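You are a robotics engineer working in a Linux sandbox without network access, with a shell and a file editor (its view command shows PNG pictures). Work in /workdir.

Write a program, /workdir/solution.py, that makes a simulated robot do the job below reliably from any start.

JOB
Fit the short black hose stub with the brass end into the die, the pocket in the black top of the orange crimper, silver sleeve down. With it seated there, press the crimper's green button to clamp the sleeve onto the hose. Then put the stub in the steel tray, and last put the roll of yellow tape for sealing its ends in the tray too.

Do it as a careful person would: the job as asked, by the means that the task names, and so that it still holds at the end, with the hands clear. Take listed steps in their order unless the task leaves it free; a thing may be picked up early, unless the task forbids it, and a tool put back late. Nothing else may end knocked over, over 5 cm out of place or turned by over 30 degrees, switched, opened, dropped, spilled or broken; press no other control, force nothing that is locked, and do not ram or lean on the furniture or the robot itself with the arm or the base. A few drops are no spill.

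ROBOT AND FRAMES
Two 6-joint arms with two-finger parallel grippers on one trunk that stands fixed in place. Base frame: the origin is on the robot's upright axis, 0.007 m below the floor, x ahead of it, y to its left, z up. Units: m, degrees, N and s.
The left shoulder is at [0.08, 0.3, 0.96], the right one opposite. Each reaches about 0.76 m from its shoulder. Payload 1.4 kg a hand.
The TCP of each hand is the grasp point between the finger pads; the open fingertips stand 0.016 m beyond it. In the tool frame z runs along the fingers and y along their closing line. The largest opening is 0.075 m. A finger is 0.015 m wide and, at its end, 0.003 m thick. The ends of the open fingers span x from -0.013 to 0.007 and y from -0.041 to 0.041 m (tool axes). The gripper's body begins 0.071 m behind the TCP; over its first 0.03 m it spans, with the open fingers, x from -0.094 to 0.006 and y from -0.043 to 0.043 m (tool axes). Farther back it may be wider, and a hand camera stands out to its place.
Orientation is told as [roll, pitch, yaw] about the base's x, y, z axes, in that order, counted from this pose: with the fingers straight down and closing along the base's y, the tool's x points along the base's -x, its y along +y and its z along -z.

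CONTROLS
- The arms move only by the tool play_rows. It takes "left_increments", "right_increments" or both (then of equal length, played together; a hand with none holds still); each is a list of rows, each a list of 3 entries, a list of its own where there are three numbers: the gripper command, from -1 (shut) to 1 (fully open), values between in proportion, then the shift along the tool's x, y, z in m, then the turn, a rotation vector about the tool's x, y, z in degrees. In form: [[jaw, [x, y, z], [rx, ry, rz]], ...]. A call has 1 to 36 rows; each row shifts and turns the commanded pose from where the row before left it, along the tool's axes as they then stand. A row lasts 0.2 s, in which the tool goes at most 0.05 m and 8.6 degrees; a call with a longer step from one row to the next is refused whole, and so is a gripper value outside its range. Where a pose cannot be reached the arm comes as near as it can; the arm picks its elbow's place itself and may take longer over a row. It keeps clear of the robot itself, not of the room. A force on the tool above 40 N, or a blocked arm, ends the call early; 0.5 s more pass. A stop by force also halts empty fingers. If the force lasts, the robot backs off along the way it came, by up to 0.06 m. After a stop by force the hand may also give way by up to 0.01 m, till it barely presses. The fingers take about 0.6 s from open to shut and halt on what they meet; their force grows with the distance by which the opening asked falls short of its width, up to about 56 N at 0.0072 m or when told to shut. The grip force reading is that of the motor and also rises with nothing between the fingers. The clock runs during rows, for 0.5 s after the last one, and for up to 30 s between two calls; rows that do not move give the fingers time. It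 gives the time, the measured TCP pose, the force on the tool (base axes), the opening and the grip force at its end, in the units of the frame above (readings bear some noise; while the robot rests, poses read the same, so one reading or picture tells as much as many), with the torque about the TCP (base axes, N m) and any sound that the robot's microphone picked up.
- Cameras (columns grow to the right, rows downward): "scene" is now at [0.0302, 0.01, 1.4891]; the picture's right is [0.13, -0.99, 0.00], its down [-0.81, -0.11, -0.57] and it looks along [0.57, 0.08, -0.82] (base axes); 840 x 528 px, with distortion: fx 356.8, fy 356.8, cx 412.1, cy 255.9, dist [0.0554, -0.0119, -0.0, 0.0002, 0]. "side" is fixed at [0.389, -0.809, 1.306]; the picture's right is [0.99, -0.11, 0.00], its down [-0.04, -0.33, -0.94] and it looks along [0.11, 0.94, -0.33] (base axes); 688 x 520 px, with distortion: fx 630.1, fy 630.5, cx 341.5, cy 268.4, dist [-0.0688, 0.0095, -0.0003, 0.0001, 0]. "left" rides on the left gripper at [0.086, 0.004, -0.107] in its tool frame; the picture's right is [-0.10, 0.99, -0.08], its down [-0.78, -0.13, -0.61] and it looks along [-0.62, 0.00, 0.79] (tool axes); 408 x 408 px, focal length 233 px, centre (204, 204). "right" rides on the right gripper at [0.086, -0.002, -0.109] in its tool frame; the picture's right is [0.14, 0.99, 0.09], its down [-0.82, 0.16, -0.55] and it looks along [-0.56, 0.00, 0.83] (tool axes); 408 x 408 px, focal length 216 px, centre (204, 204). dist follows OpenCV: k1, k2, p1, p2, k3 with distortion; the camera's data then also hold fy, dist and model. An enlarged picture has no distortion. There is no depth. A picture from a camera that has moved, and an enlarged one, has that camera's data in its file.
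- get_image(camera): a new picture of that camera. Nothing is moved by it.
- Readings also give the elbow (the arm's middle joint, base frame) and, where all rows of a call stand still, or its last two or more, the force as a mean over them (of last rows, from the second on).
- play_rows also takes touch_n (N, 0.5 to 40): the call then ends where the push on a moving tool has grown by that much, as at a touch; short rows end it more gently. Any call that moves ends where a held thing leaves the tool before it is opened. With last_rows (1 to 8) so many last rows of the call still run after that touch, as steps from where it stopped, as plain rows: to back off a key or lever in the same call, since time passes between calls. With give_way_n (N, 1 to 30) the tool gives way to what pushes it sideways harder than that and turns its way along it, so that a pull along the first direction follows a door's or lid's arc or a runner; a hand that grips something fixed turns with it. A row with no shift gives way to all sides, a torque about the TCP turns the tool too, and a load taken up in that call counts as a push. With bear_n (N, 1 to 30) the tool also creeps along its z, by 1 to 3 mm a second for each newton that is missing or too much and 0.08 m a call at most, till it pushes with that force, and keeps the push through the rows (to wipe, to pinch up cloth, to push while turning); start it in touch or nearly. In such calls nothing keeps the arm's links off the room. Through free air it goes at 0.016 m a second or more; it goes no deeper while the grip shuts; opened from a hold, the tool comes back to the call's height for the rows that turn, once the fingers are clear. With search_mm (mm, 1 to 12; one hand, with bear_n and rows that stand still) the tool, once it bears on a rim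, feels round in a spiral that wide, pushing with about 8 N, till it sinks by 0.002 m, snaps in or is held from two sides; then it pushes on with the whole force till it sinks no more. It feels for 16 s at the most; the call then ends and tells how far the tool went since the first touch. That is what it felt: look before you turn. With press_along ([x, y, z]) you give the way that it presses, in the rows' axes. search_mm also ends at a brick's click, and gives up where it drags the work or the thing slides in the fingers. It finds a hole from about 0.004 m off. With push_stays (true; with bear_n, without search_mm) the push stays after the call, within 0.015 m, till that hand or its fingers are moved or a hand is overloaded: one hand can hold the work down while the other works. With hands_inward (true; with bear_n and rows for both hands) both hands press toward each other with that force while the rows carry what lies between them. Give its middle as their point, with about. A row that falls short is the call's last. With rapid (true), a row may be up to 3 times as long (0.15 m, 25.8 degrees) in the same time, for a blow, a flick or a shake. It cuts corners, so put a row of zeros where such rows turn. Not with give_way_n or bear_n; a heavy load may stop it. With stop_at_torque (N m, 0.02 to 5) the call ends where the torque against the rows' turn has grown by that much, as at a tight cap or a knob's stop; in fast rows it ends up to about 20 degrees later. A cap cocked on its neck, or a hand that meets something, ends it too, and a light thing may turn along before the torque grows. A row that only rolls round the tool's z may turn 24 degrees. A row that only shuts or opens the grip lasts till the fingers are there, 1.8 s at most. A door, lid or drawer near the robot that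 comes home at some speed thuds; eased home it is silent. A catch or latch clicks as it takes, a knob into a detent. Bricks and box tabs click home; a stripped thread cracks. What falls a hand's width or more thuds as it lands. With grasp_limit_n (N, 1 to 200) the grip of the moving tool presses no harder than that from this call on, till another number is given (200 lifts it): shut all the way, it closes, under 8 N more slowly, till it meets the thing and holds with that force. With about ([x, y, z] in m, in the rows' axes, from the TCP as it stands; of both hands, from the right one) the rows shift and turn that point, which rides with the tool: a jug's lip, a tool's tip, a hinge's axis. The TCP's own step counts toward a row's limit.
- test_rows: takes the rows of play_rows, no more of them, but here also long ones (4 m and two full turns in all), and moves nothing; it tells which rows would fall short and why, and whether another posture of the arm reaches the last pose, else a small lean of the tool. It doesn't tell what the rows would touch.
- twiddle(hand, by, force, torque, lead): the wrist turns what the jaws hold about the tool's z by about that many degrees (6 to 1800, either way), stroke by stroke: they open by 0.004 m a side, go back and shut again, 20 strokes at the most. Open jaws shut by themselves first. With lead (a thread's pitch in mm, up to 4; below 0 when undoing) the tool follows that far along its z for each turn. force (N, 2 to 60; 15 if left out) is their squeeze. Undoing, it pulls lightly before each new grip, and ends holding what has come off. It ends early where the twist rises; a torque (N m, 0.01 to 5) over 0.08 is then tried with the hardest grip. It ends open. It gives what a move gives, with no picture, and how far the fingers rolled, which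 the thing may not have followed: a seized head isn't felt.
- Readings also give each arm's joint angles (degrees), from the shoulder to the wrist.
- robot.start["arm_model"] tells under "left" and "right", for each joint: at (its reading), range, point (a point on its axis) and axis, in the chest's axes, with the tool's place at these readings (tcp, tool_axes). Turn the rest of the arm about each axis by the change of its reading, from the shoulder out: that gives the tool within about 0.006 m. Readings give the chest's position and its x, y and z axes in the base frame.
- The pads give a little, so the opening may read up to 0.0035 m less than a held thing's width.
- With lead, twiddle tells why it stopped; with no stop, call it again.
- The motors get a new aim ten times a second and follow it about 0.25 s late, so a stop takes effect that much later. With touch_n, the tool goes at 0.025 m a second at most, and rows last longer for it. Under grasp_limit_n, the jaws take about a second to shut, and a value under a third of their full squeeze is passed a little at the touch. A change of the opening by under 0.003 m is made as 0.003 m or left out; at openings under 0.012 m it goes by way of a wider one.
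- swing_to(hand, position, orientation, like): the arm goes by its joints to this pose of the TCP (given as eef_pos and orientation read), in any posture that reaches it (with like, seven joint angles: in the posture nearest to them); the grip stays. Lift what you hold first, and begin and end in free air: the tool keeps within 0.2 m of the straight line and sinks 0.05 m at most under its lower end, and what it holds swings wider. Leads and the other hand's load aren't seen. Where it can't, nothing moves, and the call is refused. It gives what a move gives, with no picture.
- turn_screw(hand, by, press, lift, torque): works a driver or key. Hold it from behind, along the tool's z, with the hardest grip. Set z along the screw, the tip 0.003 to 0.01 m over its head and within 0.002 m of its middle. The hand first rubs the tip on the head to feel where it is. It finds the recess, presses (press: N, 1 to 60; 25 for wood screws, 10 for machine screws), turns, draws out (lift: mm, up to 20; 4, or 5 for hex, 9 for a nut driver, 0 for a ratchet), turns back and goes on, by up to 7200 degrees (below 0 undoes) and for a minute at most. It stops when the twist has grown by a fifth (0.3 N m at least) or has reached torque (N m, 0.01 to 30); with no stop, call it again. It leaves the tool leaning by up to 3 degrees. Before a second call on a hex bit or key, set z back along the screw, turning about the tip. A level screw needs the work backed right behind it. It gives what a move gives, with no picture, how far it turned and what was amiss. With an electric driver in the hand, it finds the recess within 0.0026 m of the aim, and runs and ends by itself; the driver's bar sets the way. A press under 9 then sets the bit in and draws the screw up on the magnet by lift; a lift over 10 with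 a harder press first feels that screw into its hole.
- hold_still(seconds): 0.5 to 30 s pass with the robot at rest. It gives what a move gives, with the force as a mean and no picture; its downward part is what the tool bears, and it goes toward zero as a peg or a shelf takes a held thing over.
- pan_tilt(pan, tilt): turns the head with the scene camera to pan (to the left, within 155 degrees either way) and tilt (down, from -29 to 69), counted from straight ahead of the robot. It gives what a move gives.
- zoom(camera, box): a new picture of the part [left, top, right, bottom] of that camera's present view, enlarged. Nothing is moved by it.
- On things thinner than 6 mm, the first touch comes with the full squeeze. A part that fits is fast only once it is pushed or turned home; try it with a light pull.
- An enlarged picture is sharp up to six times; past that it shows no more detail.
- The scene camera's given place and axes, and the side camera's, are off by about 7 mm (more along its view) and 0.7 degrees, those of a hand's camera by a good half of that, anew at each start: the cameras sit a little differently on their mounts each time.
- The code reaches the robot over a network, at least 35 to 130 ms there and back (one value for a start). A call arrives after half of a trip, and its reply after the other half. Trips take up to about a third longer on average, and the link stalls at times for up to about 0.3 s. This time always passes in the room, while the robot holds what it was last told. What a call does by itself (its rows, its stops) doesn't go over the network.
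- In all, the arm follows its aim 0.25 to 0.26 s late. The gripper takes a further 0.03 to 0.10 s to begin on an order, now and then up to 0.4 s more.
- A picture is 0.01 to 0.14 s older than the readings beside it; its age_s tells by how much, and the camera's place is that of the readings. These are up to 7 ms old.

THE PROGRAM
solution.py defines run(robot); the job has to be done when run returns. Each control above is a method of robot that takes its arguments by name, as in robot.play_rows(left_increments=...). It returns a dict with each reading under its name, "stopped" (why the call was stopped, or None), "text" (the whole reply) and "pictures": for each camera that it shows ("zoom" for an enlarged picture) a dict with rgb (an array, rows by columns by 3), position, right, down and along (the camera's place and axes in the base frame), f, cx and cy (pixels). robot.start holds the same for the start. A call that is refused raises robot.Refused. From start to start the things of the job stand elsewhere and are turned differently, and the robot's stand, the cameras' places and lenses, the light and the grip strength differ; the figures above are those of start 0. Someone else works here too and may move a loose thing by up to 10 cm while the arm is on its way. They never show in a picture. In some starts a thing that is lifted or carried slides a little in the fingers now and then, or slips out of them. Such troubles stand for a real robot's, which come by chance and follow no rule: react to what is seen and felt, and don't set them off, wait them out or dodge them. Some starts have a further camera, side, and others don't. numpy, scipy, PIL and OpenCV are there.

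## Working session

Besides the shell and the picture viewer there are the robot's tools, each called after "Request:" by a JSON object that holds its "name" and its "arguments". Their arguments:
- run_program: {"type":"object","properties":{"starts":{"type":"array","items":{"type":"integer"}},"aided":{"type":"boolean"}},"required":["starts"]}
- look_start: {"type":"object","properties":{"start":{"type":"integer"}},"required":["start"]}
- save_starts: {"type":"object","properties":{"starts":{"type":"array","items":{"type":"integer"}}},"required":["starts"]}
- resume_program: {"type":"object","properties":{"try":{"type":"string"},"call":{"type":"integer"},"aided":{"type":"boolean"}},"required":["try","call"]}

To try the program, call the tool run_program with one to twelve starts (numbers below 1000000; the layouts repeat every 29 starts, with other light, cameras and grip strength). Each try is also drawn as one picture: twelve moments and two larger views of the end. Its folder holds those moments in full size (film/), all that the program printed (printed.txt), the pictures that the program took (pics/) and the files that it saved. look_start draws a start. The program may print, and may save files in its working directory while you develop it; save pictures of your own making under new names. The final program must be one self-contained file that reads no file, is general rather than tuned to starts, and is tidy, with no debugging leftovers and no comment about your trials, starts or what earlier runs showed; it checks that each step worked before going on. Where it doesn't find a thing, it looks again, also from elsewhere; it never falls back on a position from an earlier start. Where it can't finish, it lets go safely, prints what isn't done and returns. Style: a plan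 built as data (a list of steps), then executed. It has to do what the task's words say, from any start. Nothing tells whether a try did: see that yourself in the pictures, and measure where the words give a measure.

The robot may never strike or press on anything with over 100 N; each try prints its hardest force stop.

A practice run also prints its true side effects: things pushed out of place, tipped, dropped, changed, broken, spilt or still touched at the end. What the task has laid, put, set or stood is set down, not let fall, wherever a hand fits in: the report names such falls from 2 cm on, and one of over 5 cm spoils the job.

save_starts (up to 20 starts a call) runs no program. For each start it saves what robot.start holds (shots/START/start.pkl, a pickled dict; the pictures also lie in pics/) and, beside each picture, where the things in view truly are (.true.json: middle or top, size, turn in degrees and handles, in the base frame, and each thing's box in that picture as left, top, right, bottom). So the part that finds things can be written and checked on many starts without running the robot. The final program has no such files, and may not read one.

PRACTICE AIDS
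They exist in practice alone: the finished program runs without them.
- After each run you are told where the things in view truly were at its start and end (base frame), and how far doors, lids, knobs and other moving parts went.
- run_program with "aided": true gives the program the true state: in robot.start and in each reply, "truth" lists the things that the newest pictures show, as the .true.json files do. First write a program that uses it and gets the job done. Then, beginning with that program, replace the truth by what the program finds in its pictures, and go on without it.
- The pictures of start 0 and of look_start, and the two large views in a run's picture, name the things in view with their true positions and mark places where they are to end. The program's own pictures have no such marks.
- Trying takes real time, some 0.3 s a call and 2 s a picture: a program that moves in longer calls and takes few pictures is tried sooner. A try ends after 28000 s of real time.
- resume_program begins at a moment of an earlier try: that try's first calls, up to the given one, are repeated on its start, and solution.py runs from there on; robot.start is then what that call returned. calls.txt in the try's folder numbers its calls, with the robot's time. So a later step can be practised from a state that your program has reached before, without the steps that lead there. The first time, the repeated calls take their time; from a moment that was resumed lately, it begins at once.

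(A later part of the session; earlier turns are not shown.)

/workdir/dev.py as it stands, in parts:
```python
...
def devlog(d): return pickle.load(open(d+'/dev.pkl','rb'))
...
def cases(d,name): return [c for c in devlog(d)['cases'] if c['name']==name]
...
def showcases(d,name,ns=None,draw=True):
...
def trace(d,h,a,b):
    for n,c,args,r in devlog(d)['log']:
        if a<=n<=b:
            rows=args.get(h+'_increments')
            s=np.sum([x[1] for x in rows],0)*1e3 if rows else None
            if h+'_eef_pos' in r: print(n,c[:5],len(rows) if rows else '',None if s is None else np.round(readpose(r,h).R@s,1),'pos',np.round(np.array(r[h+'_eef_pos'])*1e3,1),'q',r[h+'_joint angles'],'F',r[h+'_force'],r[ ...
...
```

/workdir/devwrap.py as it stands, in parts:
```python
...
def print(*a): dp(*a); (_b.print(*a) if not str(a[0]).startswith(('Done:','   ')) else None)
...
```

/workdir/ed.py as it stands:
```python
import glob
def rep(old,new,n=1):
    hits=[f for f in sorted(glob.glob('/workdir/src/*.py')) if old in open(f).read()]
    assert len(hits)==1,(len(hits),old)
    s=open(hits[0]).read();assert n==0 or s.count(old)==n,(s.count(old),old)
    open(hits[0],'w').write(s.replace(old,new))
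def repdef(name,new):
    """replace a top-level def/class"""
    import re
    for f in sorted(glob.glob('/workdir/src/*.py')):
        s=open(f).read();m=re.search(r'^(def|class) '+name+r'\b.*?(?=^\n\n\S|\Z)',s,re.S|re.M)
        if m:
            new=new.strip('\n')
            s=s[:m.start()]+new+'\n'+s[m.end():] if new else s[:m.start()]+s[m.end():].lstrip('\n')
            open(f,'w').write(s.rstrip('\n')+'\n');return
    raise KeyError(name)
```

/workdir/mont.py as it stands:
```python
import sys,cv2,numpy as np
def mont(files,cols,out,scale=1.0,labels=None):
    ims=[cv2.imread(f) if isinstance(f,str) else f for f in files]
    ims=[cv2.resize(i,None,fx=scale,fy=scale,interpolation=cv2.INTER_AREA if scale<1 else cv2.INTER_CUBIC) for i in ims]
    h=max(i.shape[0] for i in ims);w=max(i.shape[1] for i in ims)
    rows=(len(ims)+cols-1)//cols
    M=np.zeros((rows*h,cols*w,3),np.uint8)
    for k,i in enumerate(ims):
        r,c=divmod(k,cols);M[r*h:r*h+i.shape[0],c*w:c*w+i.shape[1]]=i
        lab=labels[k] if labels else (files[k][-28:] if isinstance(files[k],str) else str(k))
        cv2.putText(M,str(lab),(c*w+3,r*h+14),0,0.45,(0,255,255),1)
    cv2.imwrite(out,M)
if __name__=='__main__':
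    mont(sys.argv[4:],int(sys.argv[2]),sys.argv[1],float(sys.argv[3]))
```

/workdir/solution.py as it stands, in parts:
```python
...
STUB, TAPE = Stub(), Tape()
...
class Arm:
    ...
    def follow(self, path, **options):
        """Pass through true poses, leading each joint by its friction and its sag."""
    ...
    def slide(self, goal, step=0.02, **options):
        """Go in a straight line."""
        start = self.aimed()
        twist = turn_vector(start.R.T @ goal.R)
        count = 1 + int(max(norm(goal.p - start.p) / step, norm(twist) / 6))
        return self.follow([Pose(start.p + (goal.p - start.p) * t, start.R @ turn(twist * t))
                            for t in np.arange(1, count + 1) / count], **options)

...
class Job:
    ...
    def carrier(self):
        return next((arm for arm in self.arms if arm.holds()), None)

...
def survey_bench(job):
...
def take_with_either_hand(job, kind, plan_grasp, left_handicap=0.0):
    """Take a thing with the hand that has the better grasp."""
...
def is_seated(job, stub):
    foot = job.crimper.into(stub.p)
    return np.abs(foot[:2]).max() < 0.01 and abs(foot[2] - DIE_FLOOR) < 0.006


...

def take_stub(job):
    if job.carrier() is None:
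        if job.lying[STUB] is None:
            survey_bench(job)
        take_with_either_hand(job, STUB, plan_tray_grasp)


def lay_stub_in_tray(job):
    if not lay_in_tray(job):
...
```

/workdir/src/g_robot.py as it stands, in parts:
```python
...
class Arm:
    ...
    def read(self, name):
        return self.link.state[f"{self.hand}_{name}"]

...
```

View /tmp/h.png

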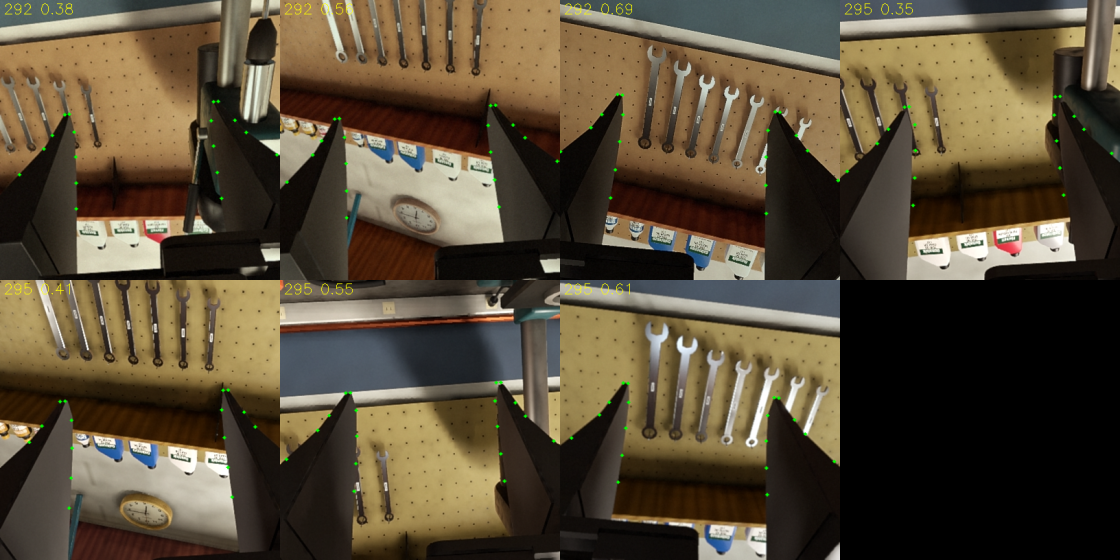

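Request:
{"name": "run_program", "arguments": {"starts": [302,303,304,305,306,307,308,321], "aided": true}}

```text
start 302: the program ran to its end; ended at 331 s after 191 calls; force stops 0; side effects: none; picture: runs/034_start302/film.png
truly, at the start (base frame, m): hydraulic hose stub middle [0.466, -0.06, 0.969], turned -95.0 degrees; crimp button middle [0.588, -0.229, 0.924], slid to -0.0 (shut 0.0, open 0.004); parts tray middle [0.526, 0.207, 0.906], turned 165.0 degrees; electrical tape roll middle [0.581, 0.385, 0.898], turned -24.0 degrees; rusty brake rotor middle [0.514, -0.635, 0.906], turned 130.0 degrees; crimper jaw middle [0.693, -0.173, 0.967], slid to 0.0 (shut 0.0, open 0.018); wheel spacer middle [0.74, 0.31, 0.896], turned 36.0 degrees
truly, at the end (base frame, m): hydraulic hose stub middle [0.515, 0.231, 0.904], turned -120.0 degrees; crimp button middle [0.588, -0.229, 0.924], slid to -0.0 (shut 0.0, open 0.004); parts tray middle [0.525, 0.207, 0.906], turned 165.0 degrees; electrical tape roll middle [0.46, 0.197, 0.902], turned 18.0 degrees; rusty brake rotor middle [0.514, -0.635, 0.906], turned 130.0 degrees
truly, parts that move: crimp button slides from 0 (shut) to 4 (open) mm: -0 at the start, -0 to 3.4 on the way, -0 at the end; crimper jaw slides from 0 (shut) to 18 (open) mm: 0 at the start, 0 to 13.4 on the way, 0.7 at the end; drill chuck turns from 0 (shut) to 360 (open) degrees: 0 at the start, 0 to 0 on the way, 0 at the end; drill press switch turns from 0 (shut) to 90 (open) degrees: 0 at the start, 0 to 0 on the way, 0 at the end; drill quill slides from 0 (shut) to 85 (open) mm: -0 at the start, -0 to -0 on the way, -0 at the end
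Could not take the clamped stub: the fingers missed the stub.
calls 191 time 329.3

start 303: the program ran to its end; ended at 228 s after 156 calls; force stops 0; side effects: none; picture: runs/034_start303/film.png
truly, at the start (base frame, m): hydraulic hose stub middle [0.493, -0.034, 0.954], turned -78.0 degrees; crimper die top [0.739, -0.067, 0.933], turned -84.0 degrees; crimp button middle [0.65, -0.177, 0.909], slid to -0.0 (shut 0.0, open 0.004); parts tray middle [0.508, 0.185, 0.891], turned 94.0 degrees; electrical tape roll middle [0.456, 0.39, 0.883], turned 11.0 degrees; rusty brake rotor middle [0.608, -0.546, 0.891], turned 54.0 degrees; wheel spacer middle [0.702, 0.388, 0.881], turned 109.0 degrees; crimper jaw middle [0.742, -0.101, 0.952], slid to 0.0 (shut 0.0, open 0.018)
truly, at the end (base frame, m): hydraulic hose stub middle [0.522, 0.174, 0.889], turned 24.0 degrees; crimp button middle [0.65, -0.177, 0.909], slid to -0.0 (shut 0.0, open 0.004); parts tray middle [0.507, 0.186, 0.891], turned 94.0 degrees; electrical tape roll middle [0.486, 0.126, 0.887], turned -2.0 degrees; drill chuck middle [0.605, 0.623, 1.165], turned to 0.0 degrees (shut 0.0, open 360.0); drill press switch middle [0.543, 0.616, 1.343], turned to 0.0 degrees (shut 0.0, open 90.0); drill quill middle [0.605, 0.623, 1.288], slid to -0.0 (shut 0.0, open 0.085); rusty brake rotor middle [0.608, -0.546, 0.891], turned 54.0 degrees
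truly, parts that move: crimp button slides from 0 (shut) to 4 (open) mm: -0 at the start, -0 to 4 on the way, -0 at the end; crimper jaw slides from 0 (shut) to 18 (open) mm: 0 at the start, 0 to 14 on the way, 0.7 at the end; drill chuck turns from 0 (shut) to 360 (open) degrees: 0 at the start, 0 to 0 on the way, 0 at the end; drill press switch turns from 0 (shut) to 90 (open) degrees: 0 at the start, 0 to 0 on the way, 0 at the end; drill quill slides from 0 (shut) to 85 (open) mm: -0 at the start, -0 to -0 on the way, -0 at the end; drill feed lever turns from 0 (shut) to 85 (open) degrees: -0 at the start, -0 to -0 on the way, -0 at the end
calls 156 time 225.6

start 304: the program ran to its end; ended at 228 s after 166 calls; force stops 0; side effects: none; picture: runs/034_start304/film.png
truly, at the start (base frame, m): hydraulic hose stub middle [0.485, -0.098, 0.963], turned -97.0 degrees; crimper die top [0.721, -0.167, 0.942], turned -93.0 degrees; crimp button middle [0.617, -0.262, 0.918], slid to -0.0 (shut 0.0, open 0.004); parts tray middle [0.522, 0.094, 0.899], turned 80.0 degrees; electrical tape roll middle [0.464, 0.308, 0.891], turned -130.0 degrees; wheel spacer middle [0.754, 0.355, 0.89], turned 138.0 degrees; crimper jaw middle [0.719, -0.201, 0.961], slid to 0.0 (shut 0.0, open 0.018); rusty brake rotor middle [0.517, -0.691, 0.9], turned 127.0 degrees
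truly, at the end (base frame, m): hydraulic hose stub middle [0.504, 0.066, 0.897], turned -165.0 degrees; crimp button middle [0.617, -0.262, 0.918], slid to -0.0 (shut 0.0, open 0.004); parts tray middle [0.521, 0.094, 0.899], turned 80.0 degrees; electrical tape roll middle [0.547, 0.141, 0.895], turned -150.0 degrees; rusty brake rotor middle [0.517, -0.691, 0.9], turned 127.0 degrees; drill chuck middle [0.693, 0.535, 1.173], turned to 0.0 degrees (shut 0.0, open 360.0); drill press switch middle [0.63, 0.538, 1.352], turned to 0.0 degrees (shut 0.0, open 90.0)
truly, parts that move: crimp button slides from 0 (shut) to 4 (open) mm: -0 at the start, -0 to 4 on the way, -0 at the end; crimper jaw slides from 0 (shut) to 18 (open) mm: 0 at the start, 0 to 14.1 on the way, 0.7 at the end; drill chuck turns from 0 (shut) to 360 (open) degrees: 0 at the start, 0 to 0 on the way, 0 at the end; drill quill slides from 0 (shut) to 85 (open) mm: -0 at the start, -0 to -0 on the way, -0 at the end; drill feed lever turns from 0 (shut) to 85 (open) degrees: -0 at the start, -0 to -0 on the way, -0 at the end; drill press switch turns from 0 (shut) to 90 (open) degrees: 0 at the start, 0 to 0 on the way, 0 at the end
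calls 166 time 226.1

start 305: the program ran to its end; ended at 235 s after 157 calls; force stops 0; side effects: none; picture: runs/034_start305/film.png
truly, at the start (base frame, m): hydraulic hose stub middle [0.473, -0.106, 0.959], turned -103.0 degrees; crimp button middle [0.599, -0.271, 0.914], slid to -0.0 (shut 0.0, open 0.004); parts tray middle [0.518, 0.093, 0.895], turned 77.0 degrees; electrical tape roll middle [0.523, 0.336, 0.887], turned 68.0 degrees; wheel spacer middle [0.745, 0.262, 0.886], turned 68.0 degrees; crimper jaw middle [0.703, -0.213, 0.957], slid to 0.0 (shut 0.0, open 0.018); rusty brake rotor middle [0.514, -0.7, 0.896], turned 124.0 degrees
truly, at the end (base frame, m): hydraulic hose stub middle [0.509, 0.063, 0.893], turned -165.0 degrees; crimp button middle [0.599, -0.271, 0.914], slid to -0.0 (shut 0.0, open 0.004); parts tray middle [0.518, 0.094, 0.895], turned 77.0 degrees; electrical tape roll middle [0.552, 0.139, 0.891], turned 47.0 degrees; rusty brake rotor middle [0.514, -0.7, 0.896], turned 124.0 degrees; drill press switch middle [0.637, 0.528, 1.348], turned to 0.0 degrees (shut 0.0, open 90.0); drill chuck middle [0.699, 0.524, 1.17], turned to 0.0 degrees (shut 0.0, open 360.0)
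truly, parts that move: crimp button slides from 0 (shut) to 4 (open) mm: -0 at the start, -0 to 4 on the way, -0 at the end; crimper jaw slides from 0 (shut) to 18 (open) mm: 0 at the start, 0 to 14.1 on the way, 0.7 at the end; drill press switch turns from 0 (shut) to 90 (open) degrees: 0 at the start, 0 to 0 on the way, 0 at the end; drill chuck turns from 0 (shut) to 360 (open) degrees: 0 at the start, 0 to 0 on the way, 0 at the end; drill quill slides from 0 (shut) to 85 (open) mm: -0 at the start, -0 to -0 on the way, -0 at the end; drill feed lever turns from 0 (shut) to 85 (open) degrees: -0 at the start, -0 to -0 on the way, -0 at the end
calls 157 time 233.5

start 306: the program ran to its end; ended at 230 s after 155 calls; force stops 0; side effects: none; picture: runs/034_start306/film.png
truly, at the start (base frame, m): hydraulic hose stub middle [0.477, -0.027, 0.961], turned -93.0 degrees; crimper die top [0.712, -0.094, 0.94], turned -93.0 degrees; crimp button middle [0.608, -0.189, 0.916], slid to -0.0 (shut 0.0, open 0.004); parts tray middle [0.526, 0.209, 0.898], turned 0.0 degrees; electrical tape roll middle [0.479, 0.359, 0.89], turned -139.0 degrees; rusty brake rotor middle [0.561, -0.509, 0.898], turned 53.0 degrees; wheel spacer middle [0.709, 0.336, 0.888], turned 115.0 degrees; crimper jaw middle [0.711, -0.128, 0.959], slid to 0.0 (shut 0.0, open 0.018)
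truly, at the end (base frame, m): hydraulic hose stub middle [0.501, 0.185, 0.896], turned 77.0 degrees; crimp button middle [0.608, -0.189, 0.916], slid to -0.0 (shut 0.0, open 0.004); parts tray middle [0.528, 0.21, 0.898], turned 0.0 degrees; electrical tape roll middle [0.589, 0.226, 0.894], turned -138.0 degrees; rusty brake rotor middle [0.561, -0.509, 0.898], turned 53.0 degrees; drill chuck middle [0.686, 0.608, 1.172], turned to 0.0 degrees (shut 0.0, open 360.0); drill press switch middle [0.623, 0.611, 1.35], turned to 0.0 degrees (shut 0.0, open 90.0)
truly, parts that move: crimp button slides from 0 (shut) to 4 (open) mm: -0 at the start, -0 to 4 on the way, -0 at the end; crimper jaw slides from 0 (shut) to 18 (open) mm: 0 at the start, 0 to 13.4 on the way, 0.7 at the end; drill press switch turns from 0 (shut) to 90 (open) degrees: 0 at the start, 0 to 0 on the way, 0 at the end; drill chuck turns from 0 (shut) to 360 (open) degrees: 0 at the start, 0 to 0 on the way, 0 at the end
calls 155 time 228.2

start 307: the program ran to its end; ended at 226 s after 154 calls; force stops 0; side effects: none; picture: runs/034_start307/film.png
truly, at the start (base frame, m): hydraulic hose stub middle [0.43, -0.107, 0.97], turned -87.0 degrees; crimper die top [0.668, -0.179, 0.949], turned -93.0 degrees; crimp button middle [0.563, -0.273, 0.925], slid to -0.0 (shut 0.0, open 0.004); parts tray middle [0.484, 0.087, 0.906], turned 85.0 degrees; electrical tape roll middle [0.434, 0.341, 0.898], turned -168.0 degrees; wheel spacer middle [0.656, 0.317, 0.897], turned 142.0 degrees; crimper jaw middle [0.666, -0.213, 0.968], slid to 0.0 (shut 0.0, open 0.018); rusty brake rotor middle [0.513, -0.631, 0.907], turned 74.0 degrees
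truly, at the end (base frame, m): hydraulic hose stub middle [0.455, 0.073, 0.905], turned -166.0 degrees; crimp button middle [0.563, -0.273, 0.925], slid to -0.0 (shut 0.0, open 0.004); parts tray middle [0.483, 0.088, 0.906], turned 85.0 degrees; electrical tape roll middle [0.497, 0.134, 0.902], turned 168.0 degrees; rusty brake rotor middle [0.513, -0.631, 0.907], turned 74.0 degrees; drill chuck middle [0.649, 0.524, 1.181], turned to 0.0 degrees (shut 0.0, open 360.0); drill press switch middle [0.587, 0.527, 1.359], turned to 0.0 degrees (shut 0.0, open 90.0); drill quill middle [0.649, 0.524, 1.304], slid to -0.0 (shut 0.0, open 0.085)
truly, parts that move: crimp button slides from 0 (shut) to 4 (open) mm: -0 at the start, -0 to 4 on the way, -0 at the end; crimper jaw slides from 0 (shut) to 18 (open) mm: 0 at the start, 0 to 14.2 on the way, 0.7 at the end; drill chuck turns from 0 (shut) to 360 (open) degrees: 0 at the start, 0 to 0 on the way, 0 at the end; drill press switch turns from 0 (shut) to 90 (open) degrees: 0 at the start, 0 to 0 on the way, 0 at the end; drill quill slides from 0 (shut) to 85 (open) mm: -0 at the start, -0 to -0 on the way, -0 at the end; drill feed lever turns from 0 (shut) to 85 (open) degrees: -0 at the start, -0 to -0 on the way, -0 at the end
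calls 154 time 224.2

start 308: the program ran to its end; ended at 229 s after 155 calls; force stops 0; side effects: none; picture: runs/034_start308/film.png
truly, at the start (base frame, m): hydraulic hose stub middle [0.441, 0.012, 0.969], turned -84.0 degrees; crimp button middle [0.59, -0.136, 0.924], slid to -0.0 (shut 0.0, open 0.004); parts tray middle [0.422, 0.196, 0.905], turned 85.0 degrees; electrical tape roll middle [0.442, 0.396, 0.897], turned -19.0 degrees; rusty brake rotor middle [0.605, -0.526, 0.906], turned 58.0 degrees; wheel spacer middle [0.624, 0.434, 0.896], turned 113.0 degrees; drill chuck middle [0.578, 0.665, 1.18], turned to 0.0 degrees (shut 0.0, open 360.0)
truly, at the end (base frame, m): hydraulic hose stub middle [0.429, 0.184, 0.903], turned -149.0 degrees; crimp button middle [0.59, -0.136, 0.924], slid to -0.0 (shut 0.0, open 0.004); parts tray middle [0.422, 0.198, 0.905], turned 85.0 degrees; electrical tape roll middle [0.453, 0.258, 0.901], turned -22.0 degrees; drill chuck middle [0.578, 0.665, 1.18], turned to 0.0 degrees (shut 0.0, open 360.0); drill press switch middle [0.515, 0.661, 1.358], turned to 0.0 degrees (shut 0.0, open 90.0); drill quill middle [0.578, 0.665, 1.303], slid to -0.0 (shut 0.0, open 0.085); rusty brake rotor middle [0.605, -0.526, 0.906], turned 58.0 degrees; wheel spacer middle [0.624, 0.434, 0.896], turned 113.0 degrees
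truly, parts that move: crimp button slides from 0 (shut) to 4 (open) mm: -0 at the start, -0 to 4 on the way, -0 at the end; drill chuck turns from 0 (shut) to 360 (open) degrees: 0 at the start, 0 to 0 on the way, 0 at the end; drill press switch turns from 0 (shut) to 90 (open) degrees: 0 at the start, 0 to 0 on the way, 0 at the end; drill quill slides from 0 (shut) to 85 (open) mm: -0 at the start, -0 to -0 on the way, -0 at the end; crimper jaw slides from 0 (shut) to 18 (open) mm: 0 at the start, 0 to 13.4 on the way, 0.8 at the end
calls 155 time 226.9

start 321: the program ran to its end; ended at 265 s after 169 calls; force stops 0; side effects: none; picture: runs/034_start321/film.png
truly, at the start (base frame, m): hydraulic hose stub middle [0.58, -0.174, 0.959], turned -86.0 degrees; crimp button middle [0.736, -0.315, 0.914], slid to -0.0 (shut 0.0, open 0.004); parts tray middle [0.579, 0.058, 0.895], turned -151.0 degrees; electrical tape roll middle [0.54, 0.239, 0.887], turned 54.0 degrees; wheel spacer middle [0.751, 0.287, 0.886], turned 134.0 degrees; crimper jaw middle [0.828, -0.239, 0.957], slid to 0.0 (shut 0.0, open 0.018); drill chuck middle [0.686, 0.485, 1.169], turned to 0.0 degrees (shut 0.0, open 360.0)
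truly, at the end (base frame, m): hydraulic hose stub middle [0.544, 0.039, 0.893], turned -106.0 degrees; crimp button middle [0.736, -0.315, 0.914], slid to -0.0 (shut 0.0, open 0.004); parts tray middle [0.579, 0.058, 0.895], turned -151.0 degrees; electrical tape roll middle [0.601, 0.093, 0.891], turned 26.0 degrees; drill chuck middle [0.686, 0.485, 1.169], turned to 0.0 degrees (shut 0.0, open 360.0)
truly, parts that move: crimp button slides from 0 (shut) to 4 (open) mm: -0 at the start, -0 to 4 on the way, -0 at the end; crimper jaw slides from 0 (shut) to 18 (open) mm: 0 at the start, 0 to 14.1 on the way, 0.7 at the end; drill chuck turns from 0 (shut) to 360 (open) degrees: 0 at the start, 0 to 0 on the way, 0 at the end; drill press switch turns from 0 (shut) to 90 (open) degrees: 0 at the start, 0 to 0 on the way, 0 at the end; drill quill slides from 0 (shut) to 85 (open) mm: -0 at the start, -0 to -0 on the way, -0 at the end; drill feed lever turns from 0 (shut) to 85 (open) degrees: -0 at the start, -0 to -0 on the way, -0 at the end
calls 169 time 262.7
```

```bash
cd /workdir && python3 summ.py 34 | sed 's/  */ /g' | cut -c1-260
```

```text
302: mount0.38 mount0.44 G17.2 L92/2/-18° off-1,-2,5 q64 let h136 t1.0 m1,-1 | J14 J14 | l:c3.7,l0.4 r:c4.6,l0.1 let h136 t2.0 m2,0 
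 Could not take the clamped stub: the fingers missed the stub.
 l:c3.7,l0.4 r:c3.2,l0.3 G17.2 L79/4/-11°(s5) r:c4.1,l0.3 L78/9/-14°(s8) r:c2.2,l0.5 let h23 t86.0 m42,-7 | G61.2 L1/8 let h15 t1.0 m0,-1
303: mount0.47 G16.6 L90/2/-18° off-8,-4,14 q31 let h136 t2.0 m2,-1 | J14 J14 | l:c6.7,l0.3 G16.7 L73/4/-8° let h22 t92.0 m31,-6 | G65.5 L-3/8 let h14 t1.0 m0,0
304: mount0.40 G17.0 L91/2/-18° L90/4/-21°(s8) off0,0,2 q61 let h135 t1.0 m1,0 | J14 J14 | G16.5 L83/1/-11° let h24 t90.0 m3,-9 | G65.1 L-1/10 let h14 t1.0 m1,-1
305: mount0.43 G16.9 L89/1/-17° off-0,0,4 q69 let h135 t1.0 m2,0 | J14 J14 | G16.5 L81/-1/-7°(s5) let h25 t83.0 m2,-10 | G63.4 L0/9 let h14 t1.0 m0,-1
306: mount0.49 G17.2 L91/1/-16° off2,6,5 q54 let h136 t1.0 m1,-1 | J14 J14 | l:c5.7,l0.3 G16.8 L109/8/-4°(s28) let h21 t87.0 m1,-5 | G62.3 L2/9 let h14 t0.0 m0,0
307: G16.7 L90/1/-18° off-0,-2,2 q82 let h135 t1.0 m1,0 | J14 J14 | l:c13.8,l0.0 G17.0 L79/4/-12° L75/13/-18°(s18) let h20 t93.0 m1,-4 | G65.3 L0/12 let h14 t0.0 m0,-1
308: G17.9 L92/-1/-18° off-0,6,4 q53 let h135 t1.0 m2,0 | J14 J14 | G17.2 L87/3/-11° L85/7/-14°(s8) let h23 t93.0 m13,-8 | G65.1 L-1/10 let h15 t4.0 m0,-2
321: mount0.45 r:c2.0,l0.5 G16.9 L97/3/-13° st0.44 off8,1,8 q30 let h136 t8.0 m11,-1 | J14 J14 | r:c2.7,l0.4 G16.5 L68/13/-5°(s12) let h21 t86.0 m1,-6 | G62.7 L2/10 let h14 t1.0 m1,-1
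```

```bash
cd /workdir && sed -n '/Done: see that the stub stayed/,/Done: take the clamped/p' runs/034_start302/dev.txt | grep -v "tray\|tape\|likeness" | sed 's/ [0-9.]*s score//; s/q \[[^]]*\]//' | cut -c1-140; cat > t.py <<'EOF'
exec(open('dev.py').read())
d='runs/034_start302'
L=devlog(d)['log'];n=[e[0] for e in L if e[0]>80 and e[3].get('right_gripper_width',1)<.002 and any(x[3].get('right_gripper_width',0)>.03 for x in L[e[0]-4:e[0]])][0]
ns=sorted({c['n'] for c in cases(d,'fit_stub') if c['n']<n})[-3:];print(n,ns)
A=[showcases(d,'fit_stub',[k])[-1] for k in ns]
cv2.imwrite('/tmp/h.png',np.hstack(A));trace(d,'right',ns[-1]-1,n+1)
EOF
python3 t.py | sed 's/q \[[^]]*\]//'
```

```text
Done: see that the stub stayed seated.
   [90] choose_pose 4.6s left pitch 88  reach 8 leeway [0.4 1.1 2. ] cost 3.7
   [90] choose_pose 2.3s left pitch 14  reach 65 leeway [1.3 1.3 1.3] cost 0.2
   [90] choose_pose 1.1s right pitch 79  reach 75 leeway [0.8 2.  2.2] cost 0.3
   [90] choose_pose 8.5s right pitch 42  reach 19 leeway [0.1 0.7 1. ] cost 4.6
   [95] fit_stub [0.53] foot [ 0.4  1.7 61.7] lean 1.4 (true 0) err [ 0.2 -2.6  1.7]
   [99] fit_stub [0.51] foot [ 6.  -0.9 68.2] lean 1.1 (true 0) err [ 5.7 -6.3  8.2]
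   [103] grip 0.0 lag [-1.  -0.7 -4. ]
     offset [0. 0. 0.] q2 35
   [103] let_go lag [-1.6 -1.8 -3.6] F [-4.6, 3.2, -0.3] true height 135.9999999999999 tilt 2
     moved [-2.  1.  0.]
Could not take the clamped stub: the fingers missed the stub.
   [113] fit_stub [0.57] foot [50.5 -2.9 19.2] lean 7.3 (true 0) err [ 55.6 -11.6 -41.4]
   [116] find_stub [0.68, 0.47] foot [-0.6  4.6 61.9] lean 0.3 (true 0) err [-3.8  0.4  1.9]
   [116] choose_pose 3.9s left pitch 88  reach 8 leeway [0.4 1.1 2. ] cost 3.7
   [116] choose_pose 2.2s left pitch 13  reach 68 leeway [1.3 1.3 1.3] cost 0.2
   [116] choose_pose 1.2s right pitch 80  reach 77 leeway [0.8 2.1 2.1] cost 0.2
   [116] choose_pose 8.7s right pitch 38  reach 7 leeway [0.3 1.2 1.2] cost 3.2
   [120] fit_stub [0.65] foot [ 2.7  2.7 62.1] lean 0.5 (true 0) err [-0.6 -2.   2.1]
   [123] fit_stub [0.56] foot [ 7.4  3.9 67.4] lean 0.4 (true 0) err [ 4.2 -1.   7.4]
   [128] grip 0.0172 lag [-0.8 -0.2 -2.3]
   [130] fit_stub [0.66] foot [  6.9   1.9 135.9] lean 1.2 (true 0) err [ 1.4 -1.7  3.9]
   [130] fit_stub [0.63] foot [ 24.5   9.3 139.6] lean 9.7 (true 0) err [9.1 0.6 6.5]
   [130] slid 5.2 mid [4.4 0.4 5.1] axis [-98.    0.  -19.8] open 0.0172
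Done: take the clamped stub.Traceback (most recent call last):
  File "/workdir/t.py", line 3, in <module>
    L=devlog(d)['log'];n=[e[0] for e in L if e[0]>80 and e[3].get('right_gripper_width',1)<.002 and any(x[3].get('right_gripper_width',0)>.03 for x in L[e[0]-4:e[0]])][0]
                         ~~~~~~~~~~~~~~~~~~~~~~~~~~~~~~~~~~~~~~~~~~~~~~~~~~~~~~~~~~~~~~~~~~~~~~~~~~~~~~~~~~~~~~~~~~~~~~~~~~~~~~~~~~~~~~~~~~~~~~~~~~~~~~~~~~~~~~~~~~~~~~^^^
IndexError: list index out of range
```

View /tmp/h.png

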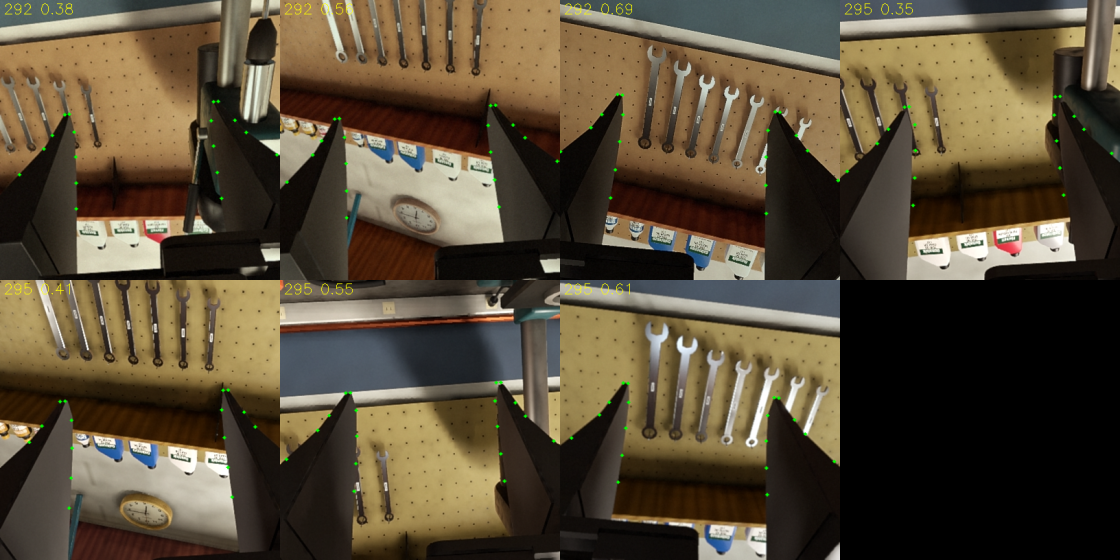

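```bash
cd /workdir && cat > t.py <<'EOF'
exec(open('dev.py').read())
d='runs/034_start302'
A=[showcases(d,'fit_stub',[k])[-1] for k in (95,99)]+[showcases(d,'fit_stub',[99],False)[-1]]
cv2.imwrite('/tmp/h.png',np.hstack(A))
EOF
python3 t.py; grep -l "left pitch" runs/0{23,28,29,33,34}*/dev.txt | while read f; do sed -n '/Done: take the clamped/,/Done: lay the stub/p' $f | grep -m1 choose_pose | awk '{print $4}'; done | sort | uniq -c
```

```text
      5 left
     42 right
```

View /tmp/h.png

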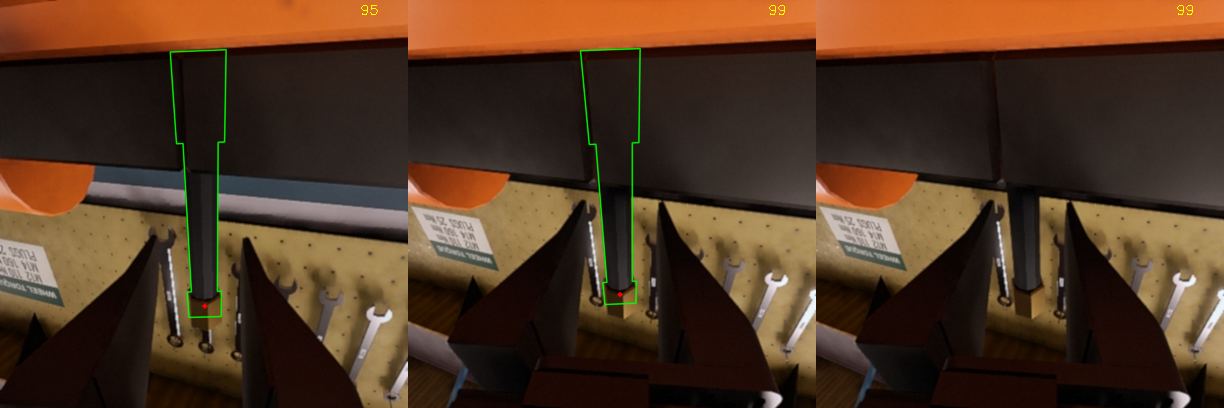

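```bash
cd /workdir && for f in runs/0{23,28,29,33,34}*/dev.txt; do h=$(sed -n '/Done: take the clamped/,/Done: lay the stub/p' $f | grep -m1 choose_pose | awk '{print $4}'); if [ "$h" = left ]; then echo $f; sed -n '/Done: see that the stub stayed/,/Done: take the clamped/p' $f | grep "choose_pose\|slid" | sed 's/.*choose_pose [0-9.]*s//; s/q \[[^]]*\]//; s/leeway \[ *\([^ ]*\)[^]]*\]/l \1/; s/axis.*//' | tr '\n' ';' | tr -s ' '; echo; fi; done
```

```text
runs/023_start11/dev.txt
 left pitch 77 reach 35 l 0.8 cost 0.4; left pitch 18 reach 68 l 1. cost 0.3; right pitch 79 reach 81 l 0.8 cost 0.3; right pitch 39 reach 18 l 0.8 cost 1.6; [98] slid 2.5 mid [ 7.3 -0.3 2. ] ;
runs/023_start18/dev.txt
 left pitch 78 reach 27 l 0.8 cost 0.4; left pitch 13 reach 87 l 1.3 cost 0.1; right pitch 79 reach 54 l 0.8 cost 0.3; right pitch 21 reach 15 l 1. cost 0.2; [106] slid 4.6 mid [ 6.7 0.1 -0.3] ;
runs/028_start125/dev.txt
 left pitch 84 reach 16 l 0.5 cost 1.2; left pitch 15 reach 81 l 1.3 cost 0.2; right pitch 80 reach 55 l 0.8 cost 0.3; right pitch 37 reach 17 l 0.7 cost 1.2; [100] slid 10.0 mid [-12.3 -0.2 5.3] ;
runs/029_start127/dev.txt
 left pitch 78 reach 38 l 0.8 cost 0.4; left pitch 18 reach 69 l 1. cost 0.3; right pitch 81 reach 86 l 0.8 cost 0.2; right pitch 39 reach 20 l 0.7 cost 1.5; [100] slid 3.2 mid [ 9.1 -0.1 4.2] ;
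runs/033_start301/dev.txt
 left pitch 77 reach 28 l 0.8 cost 0.5; left pitch 19 reach 68 l 0.9 cost 0.3; right pitch 78 reach 68 l 0.8 cost 0.3; right pitch 39 reach 17 l 0.7 cost 1.7; [96] slid 3.7 mid [ 9.7 -0.1 1.7] ;
```

```bash
cd /workdir && cat > p8.py <<'EOF'
from ed import *
repdef('take_stub','''
def take_stub(job):
    """Take the stub; out of the die rather with the right hand, which has measured its way there."""
    if job.carrier() is None:
        if job.lying[STUB] is None:
            survey_bench(job)
        take_with_either_hand(job, STUB, plan_tray_grasp, left_handicap=6.0 * is_seated(job, job.lying[STUB]))
''')
EOF
python3 p8.py; cat src/*.py > solution.py; cat > lint.py <<'EOF'
import ast,re,collections
s=open('solution.py').read();t=ast.parse(s)
print('lines',s.count('\n'),'long',[i+1 for i,l in enumerate(s.split('\n')) if len(l)>120 or l!=l.rstrip()])
loads=collections.Counter(n.id for n in ast.walk(t) if isinstance(n,ast.Name) and isinstance(n.ctx,ast.Load))
attrs=collections.Counter(n.attr for n in ast.walk(t) if isinstance(n,ast.Attribute) and isinstance(n.ctx,ast.Load))
defs=set()
for n in ast.walk(t):
    if isinstance(n,(ast.FunctionDef,ast.ClassDef)): defs.add(n.name)
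    if isinstance(n,ast.Name) and isinstance(n.ctx,ast.Store): defs.add(n.id)
    if isinstance(n,ast.Attribute) and isinstance(n.ctx,ast.Store): defs.add(n.attr)
    if isinstance(n,ast.alias): defs.add(n.asname or n.name)
    if isinstance(n,ast.arg): defs.add(n.arg)
print('unused',[d for d in defs if not loads[d] and not attrs[d]])
import builtins;print('undefined',[k for k in loads if k not in defs and not hasattr(builtins,k)])
for f in ast.walk(t):
    if isinstance(f,ast.FunctionDef):
        L={n.id for n in ast.walk(f) if isinstance(n,ast.Name) and isinstance(n.ctx,ast.Load)}
        S={n.id for n in ast.walk(f) if isinstance(n,ast.Name) and isinstance(n.ctx,ast.Store)}|{a.arg for a in f.args.args}
        if S-L-{'_'}: print(f.name,S-L-{'_'})
print(re.findall(r'.*(?:truth|pickle|open\(|\bstart \d|trial|debug|TODO).*',s))
EOF
python3 lint.py; grep -n "options" solution.py
```

```text
lines 2070 long []
unused ['run', '__init__', '_', '__matmul__']
undefined ['refusal', 'trouble']
[]
996:    def send(self, poses, **options):
1007:            reply = self.link.call("play_rows", **{f"{self.hand}_increments": rows[k:k + 36]}, **options)
1024:    def follow(self, path, **options):
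1035:        return self.send(poses + poses[-1:], **options)
1037:    def slide(self, goal, step=0.02, **options):
1043:                            for t in np.arange(1, count + 1) / count], **options)
```

```bash
cd /workdir && cat > p8.py <<'EOF'
from ed import *
rep("def follow(self, path, **options):","def follow(self, path):")
rep("poses[-1:], **options)","poses[-1:])")
rep("def slide(self, goal, step=0.02, **options):","def slide(self, goal, step=0.02):")
rep("/ count], **options)","/ count])")
EOF
python3 p8.py; cat src/*.py > solution.py; python3 lint.py; python3 -c "import solution"; tail -12 solution.py; md5sum solution.py; cp solution.py final_candidate1.txt
```

```text
lines 2070 long []
unused ['__matmul__', '__init__', '_', 'run']
undefined ['refusal', 'trouble']
[]
            print(f"Done: {step.name}.")
            index += 1
    return plan[index:]


def run(robot):
    job = Job(robot)
    undone = execute(job, PLAN)
    if undone:
        print("Not done: " + "; ".join(step.name for step in undone) + ".")
        if job.crimper is not None:
            execute(job, PLAN[-1:])
167f355e2c0748bb692f3527ed471d12  solution.py
```

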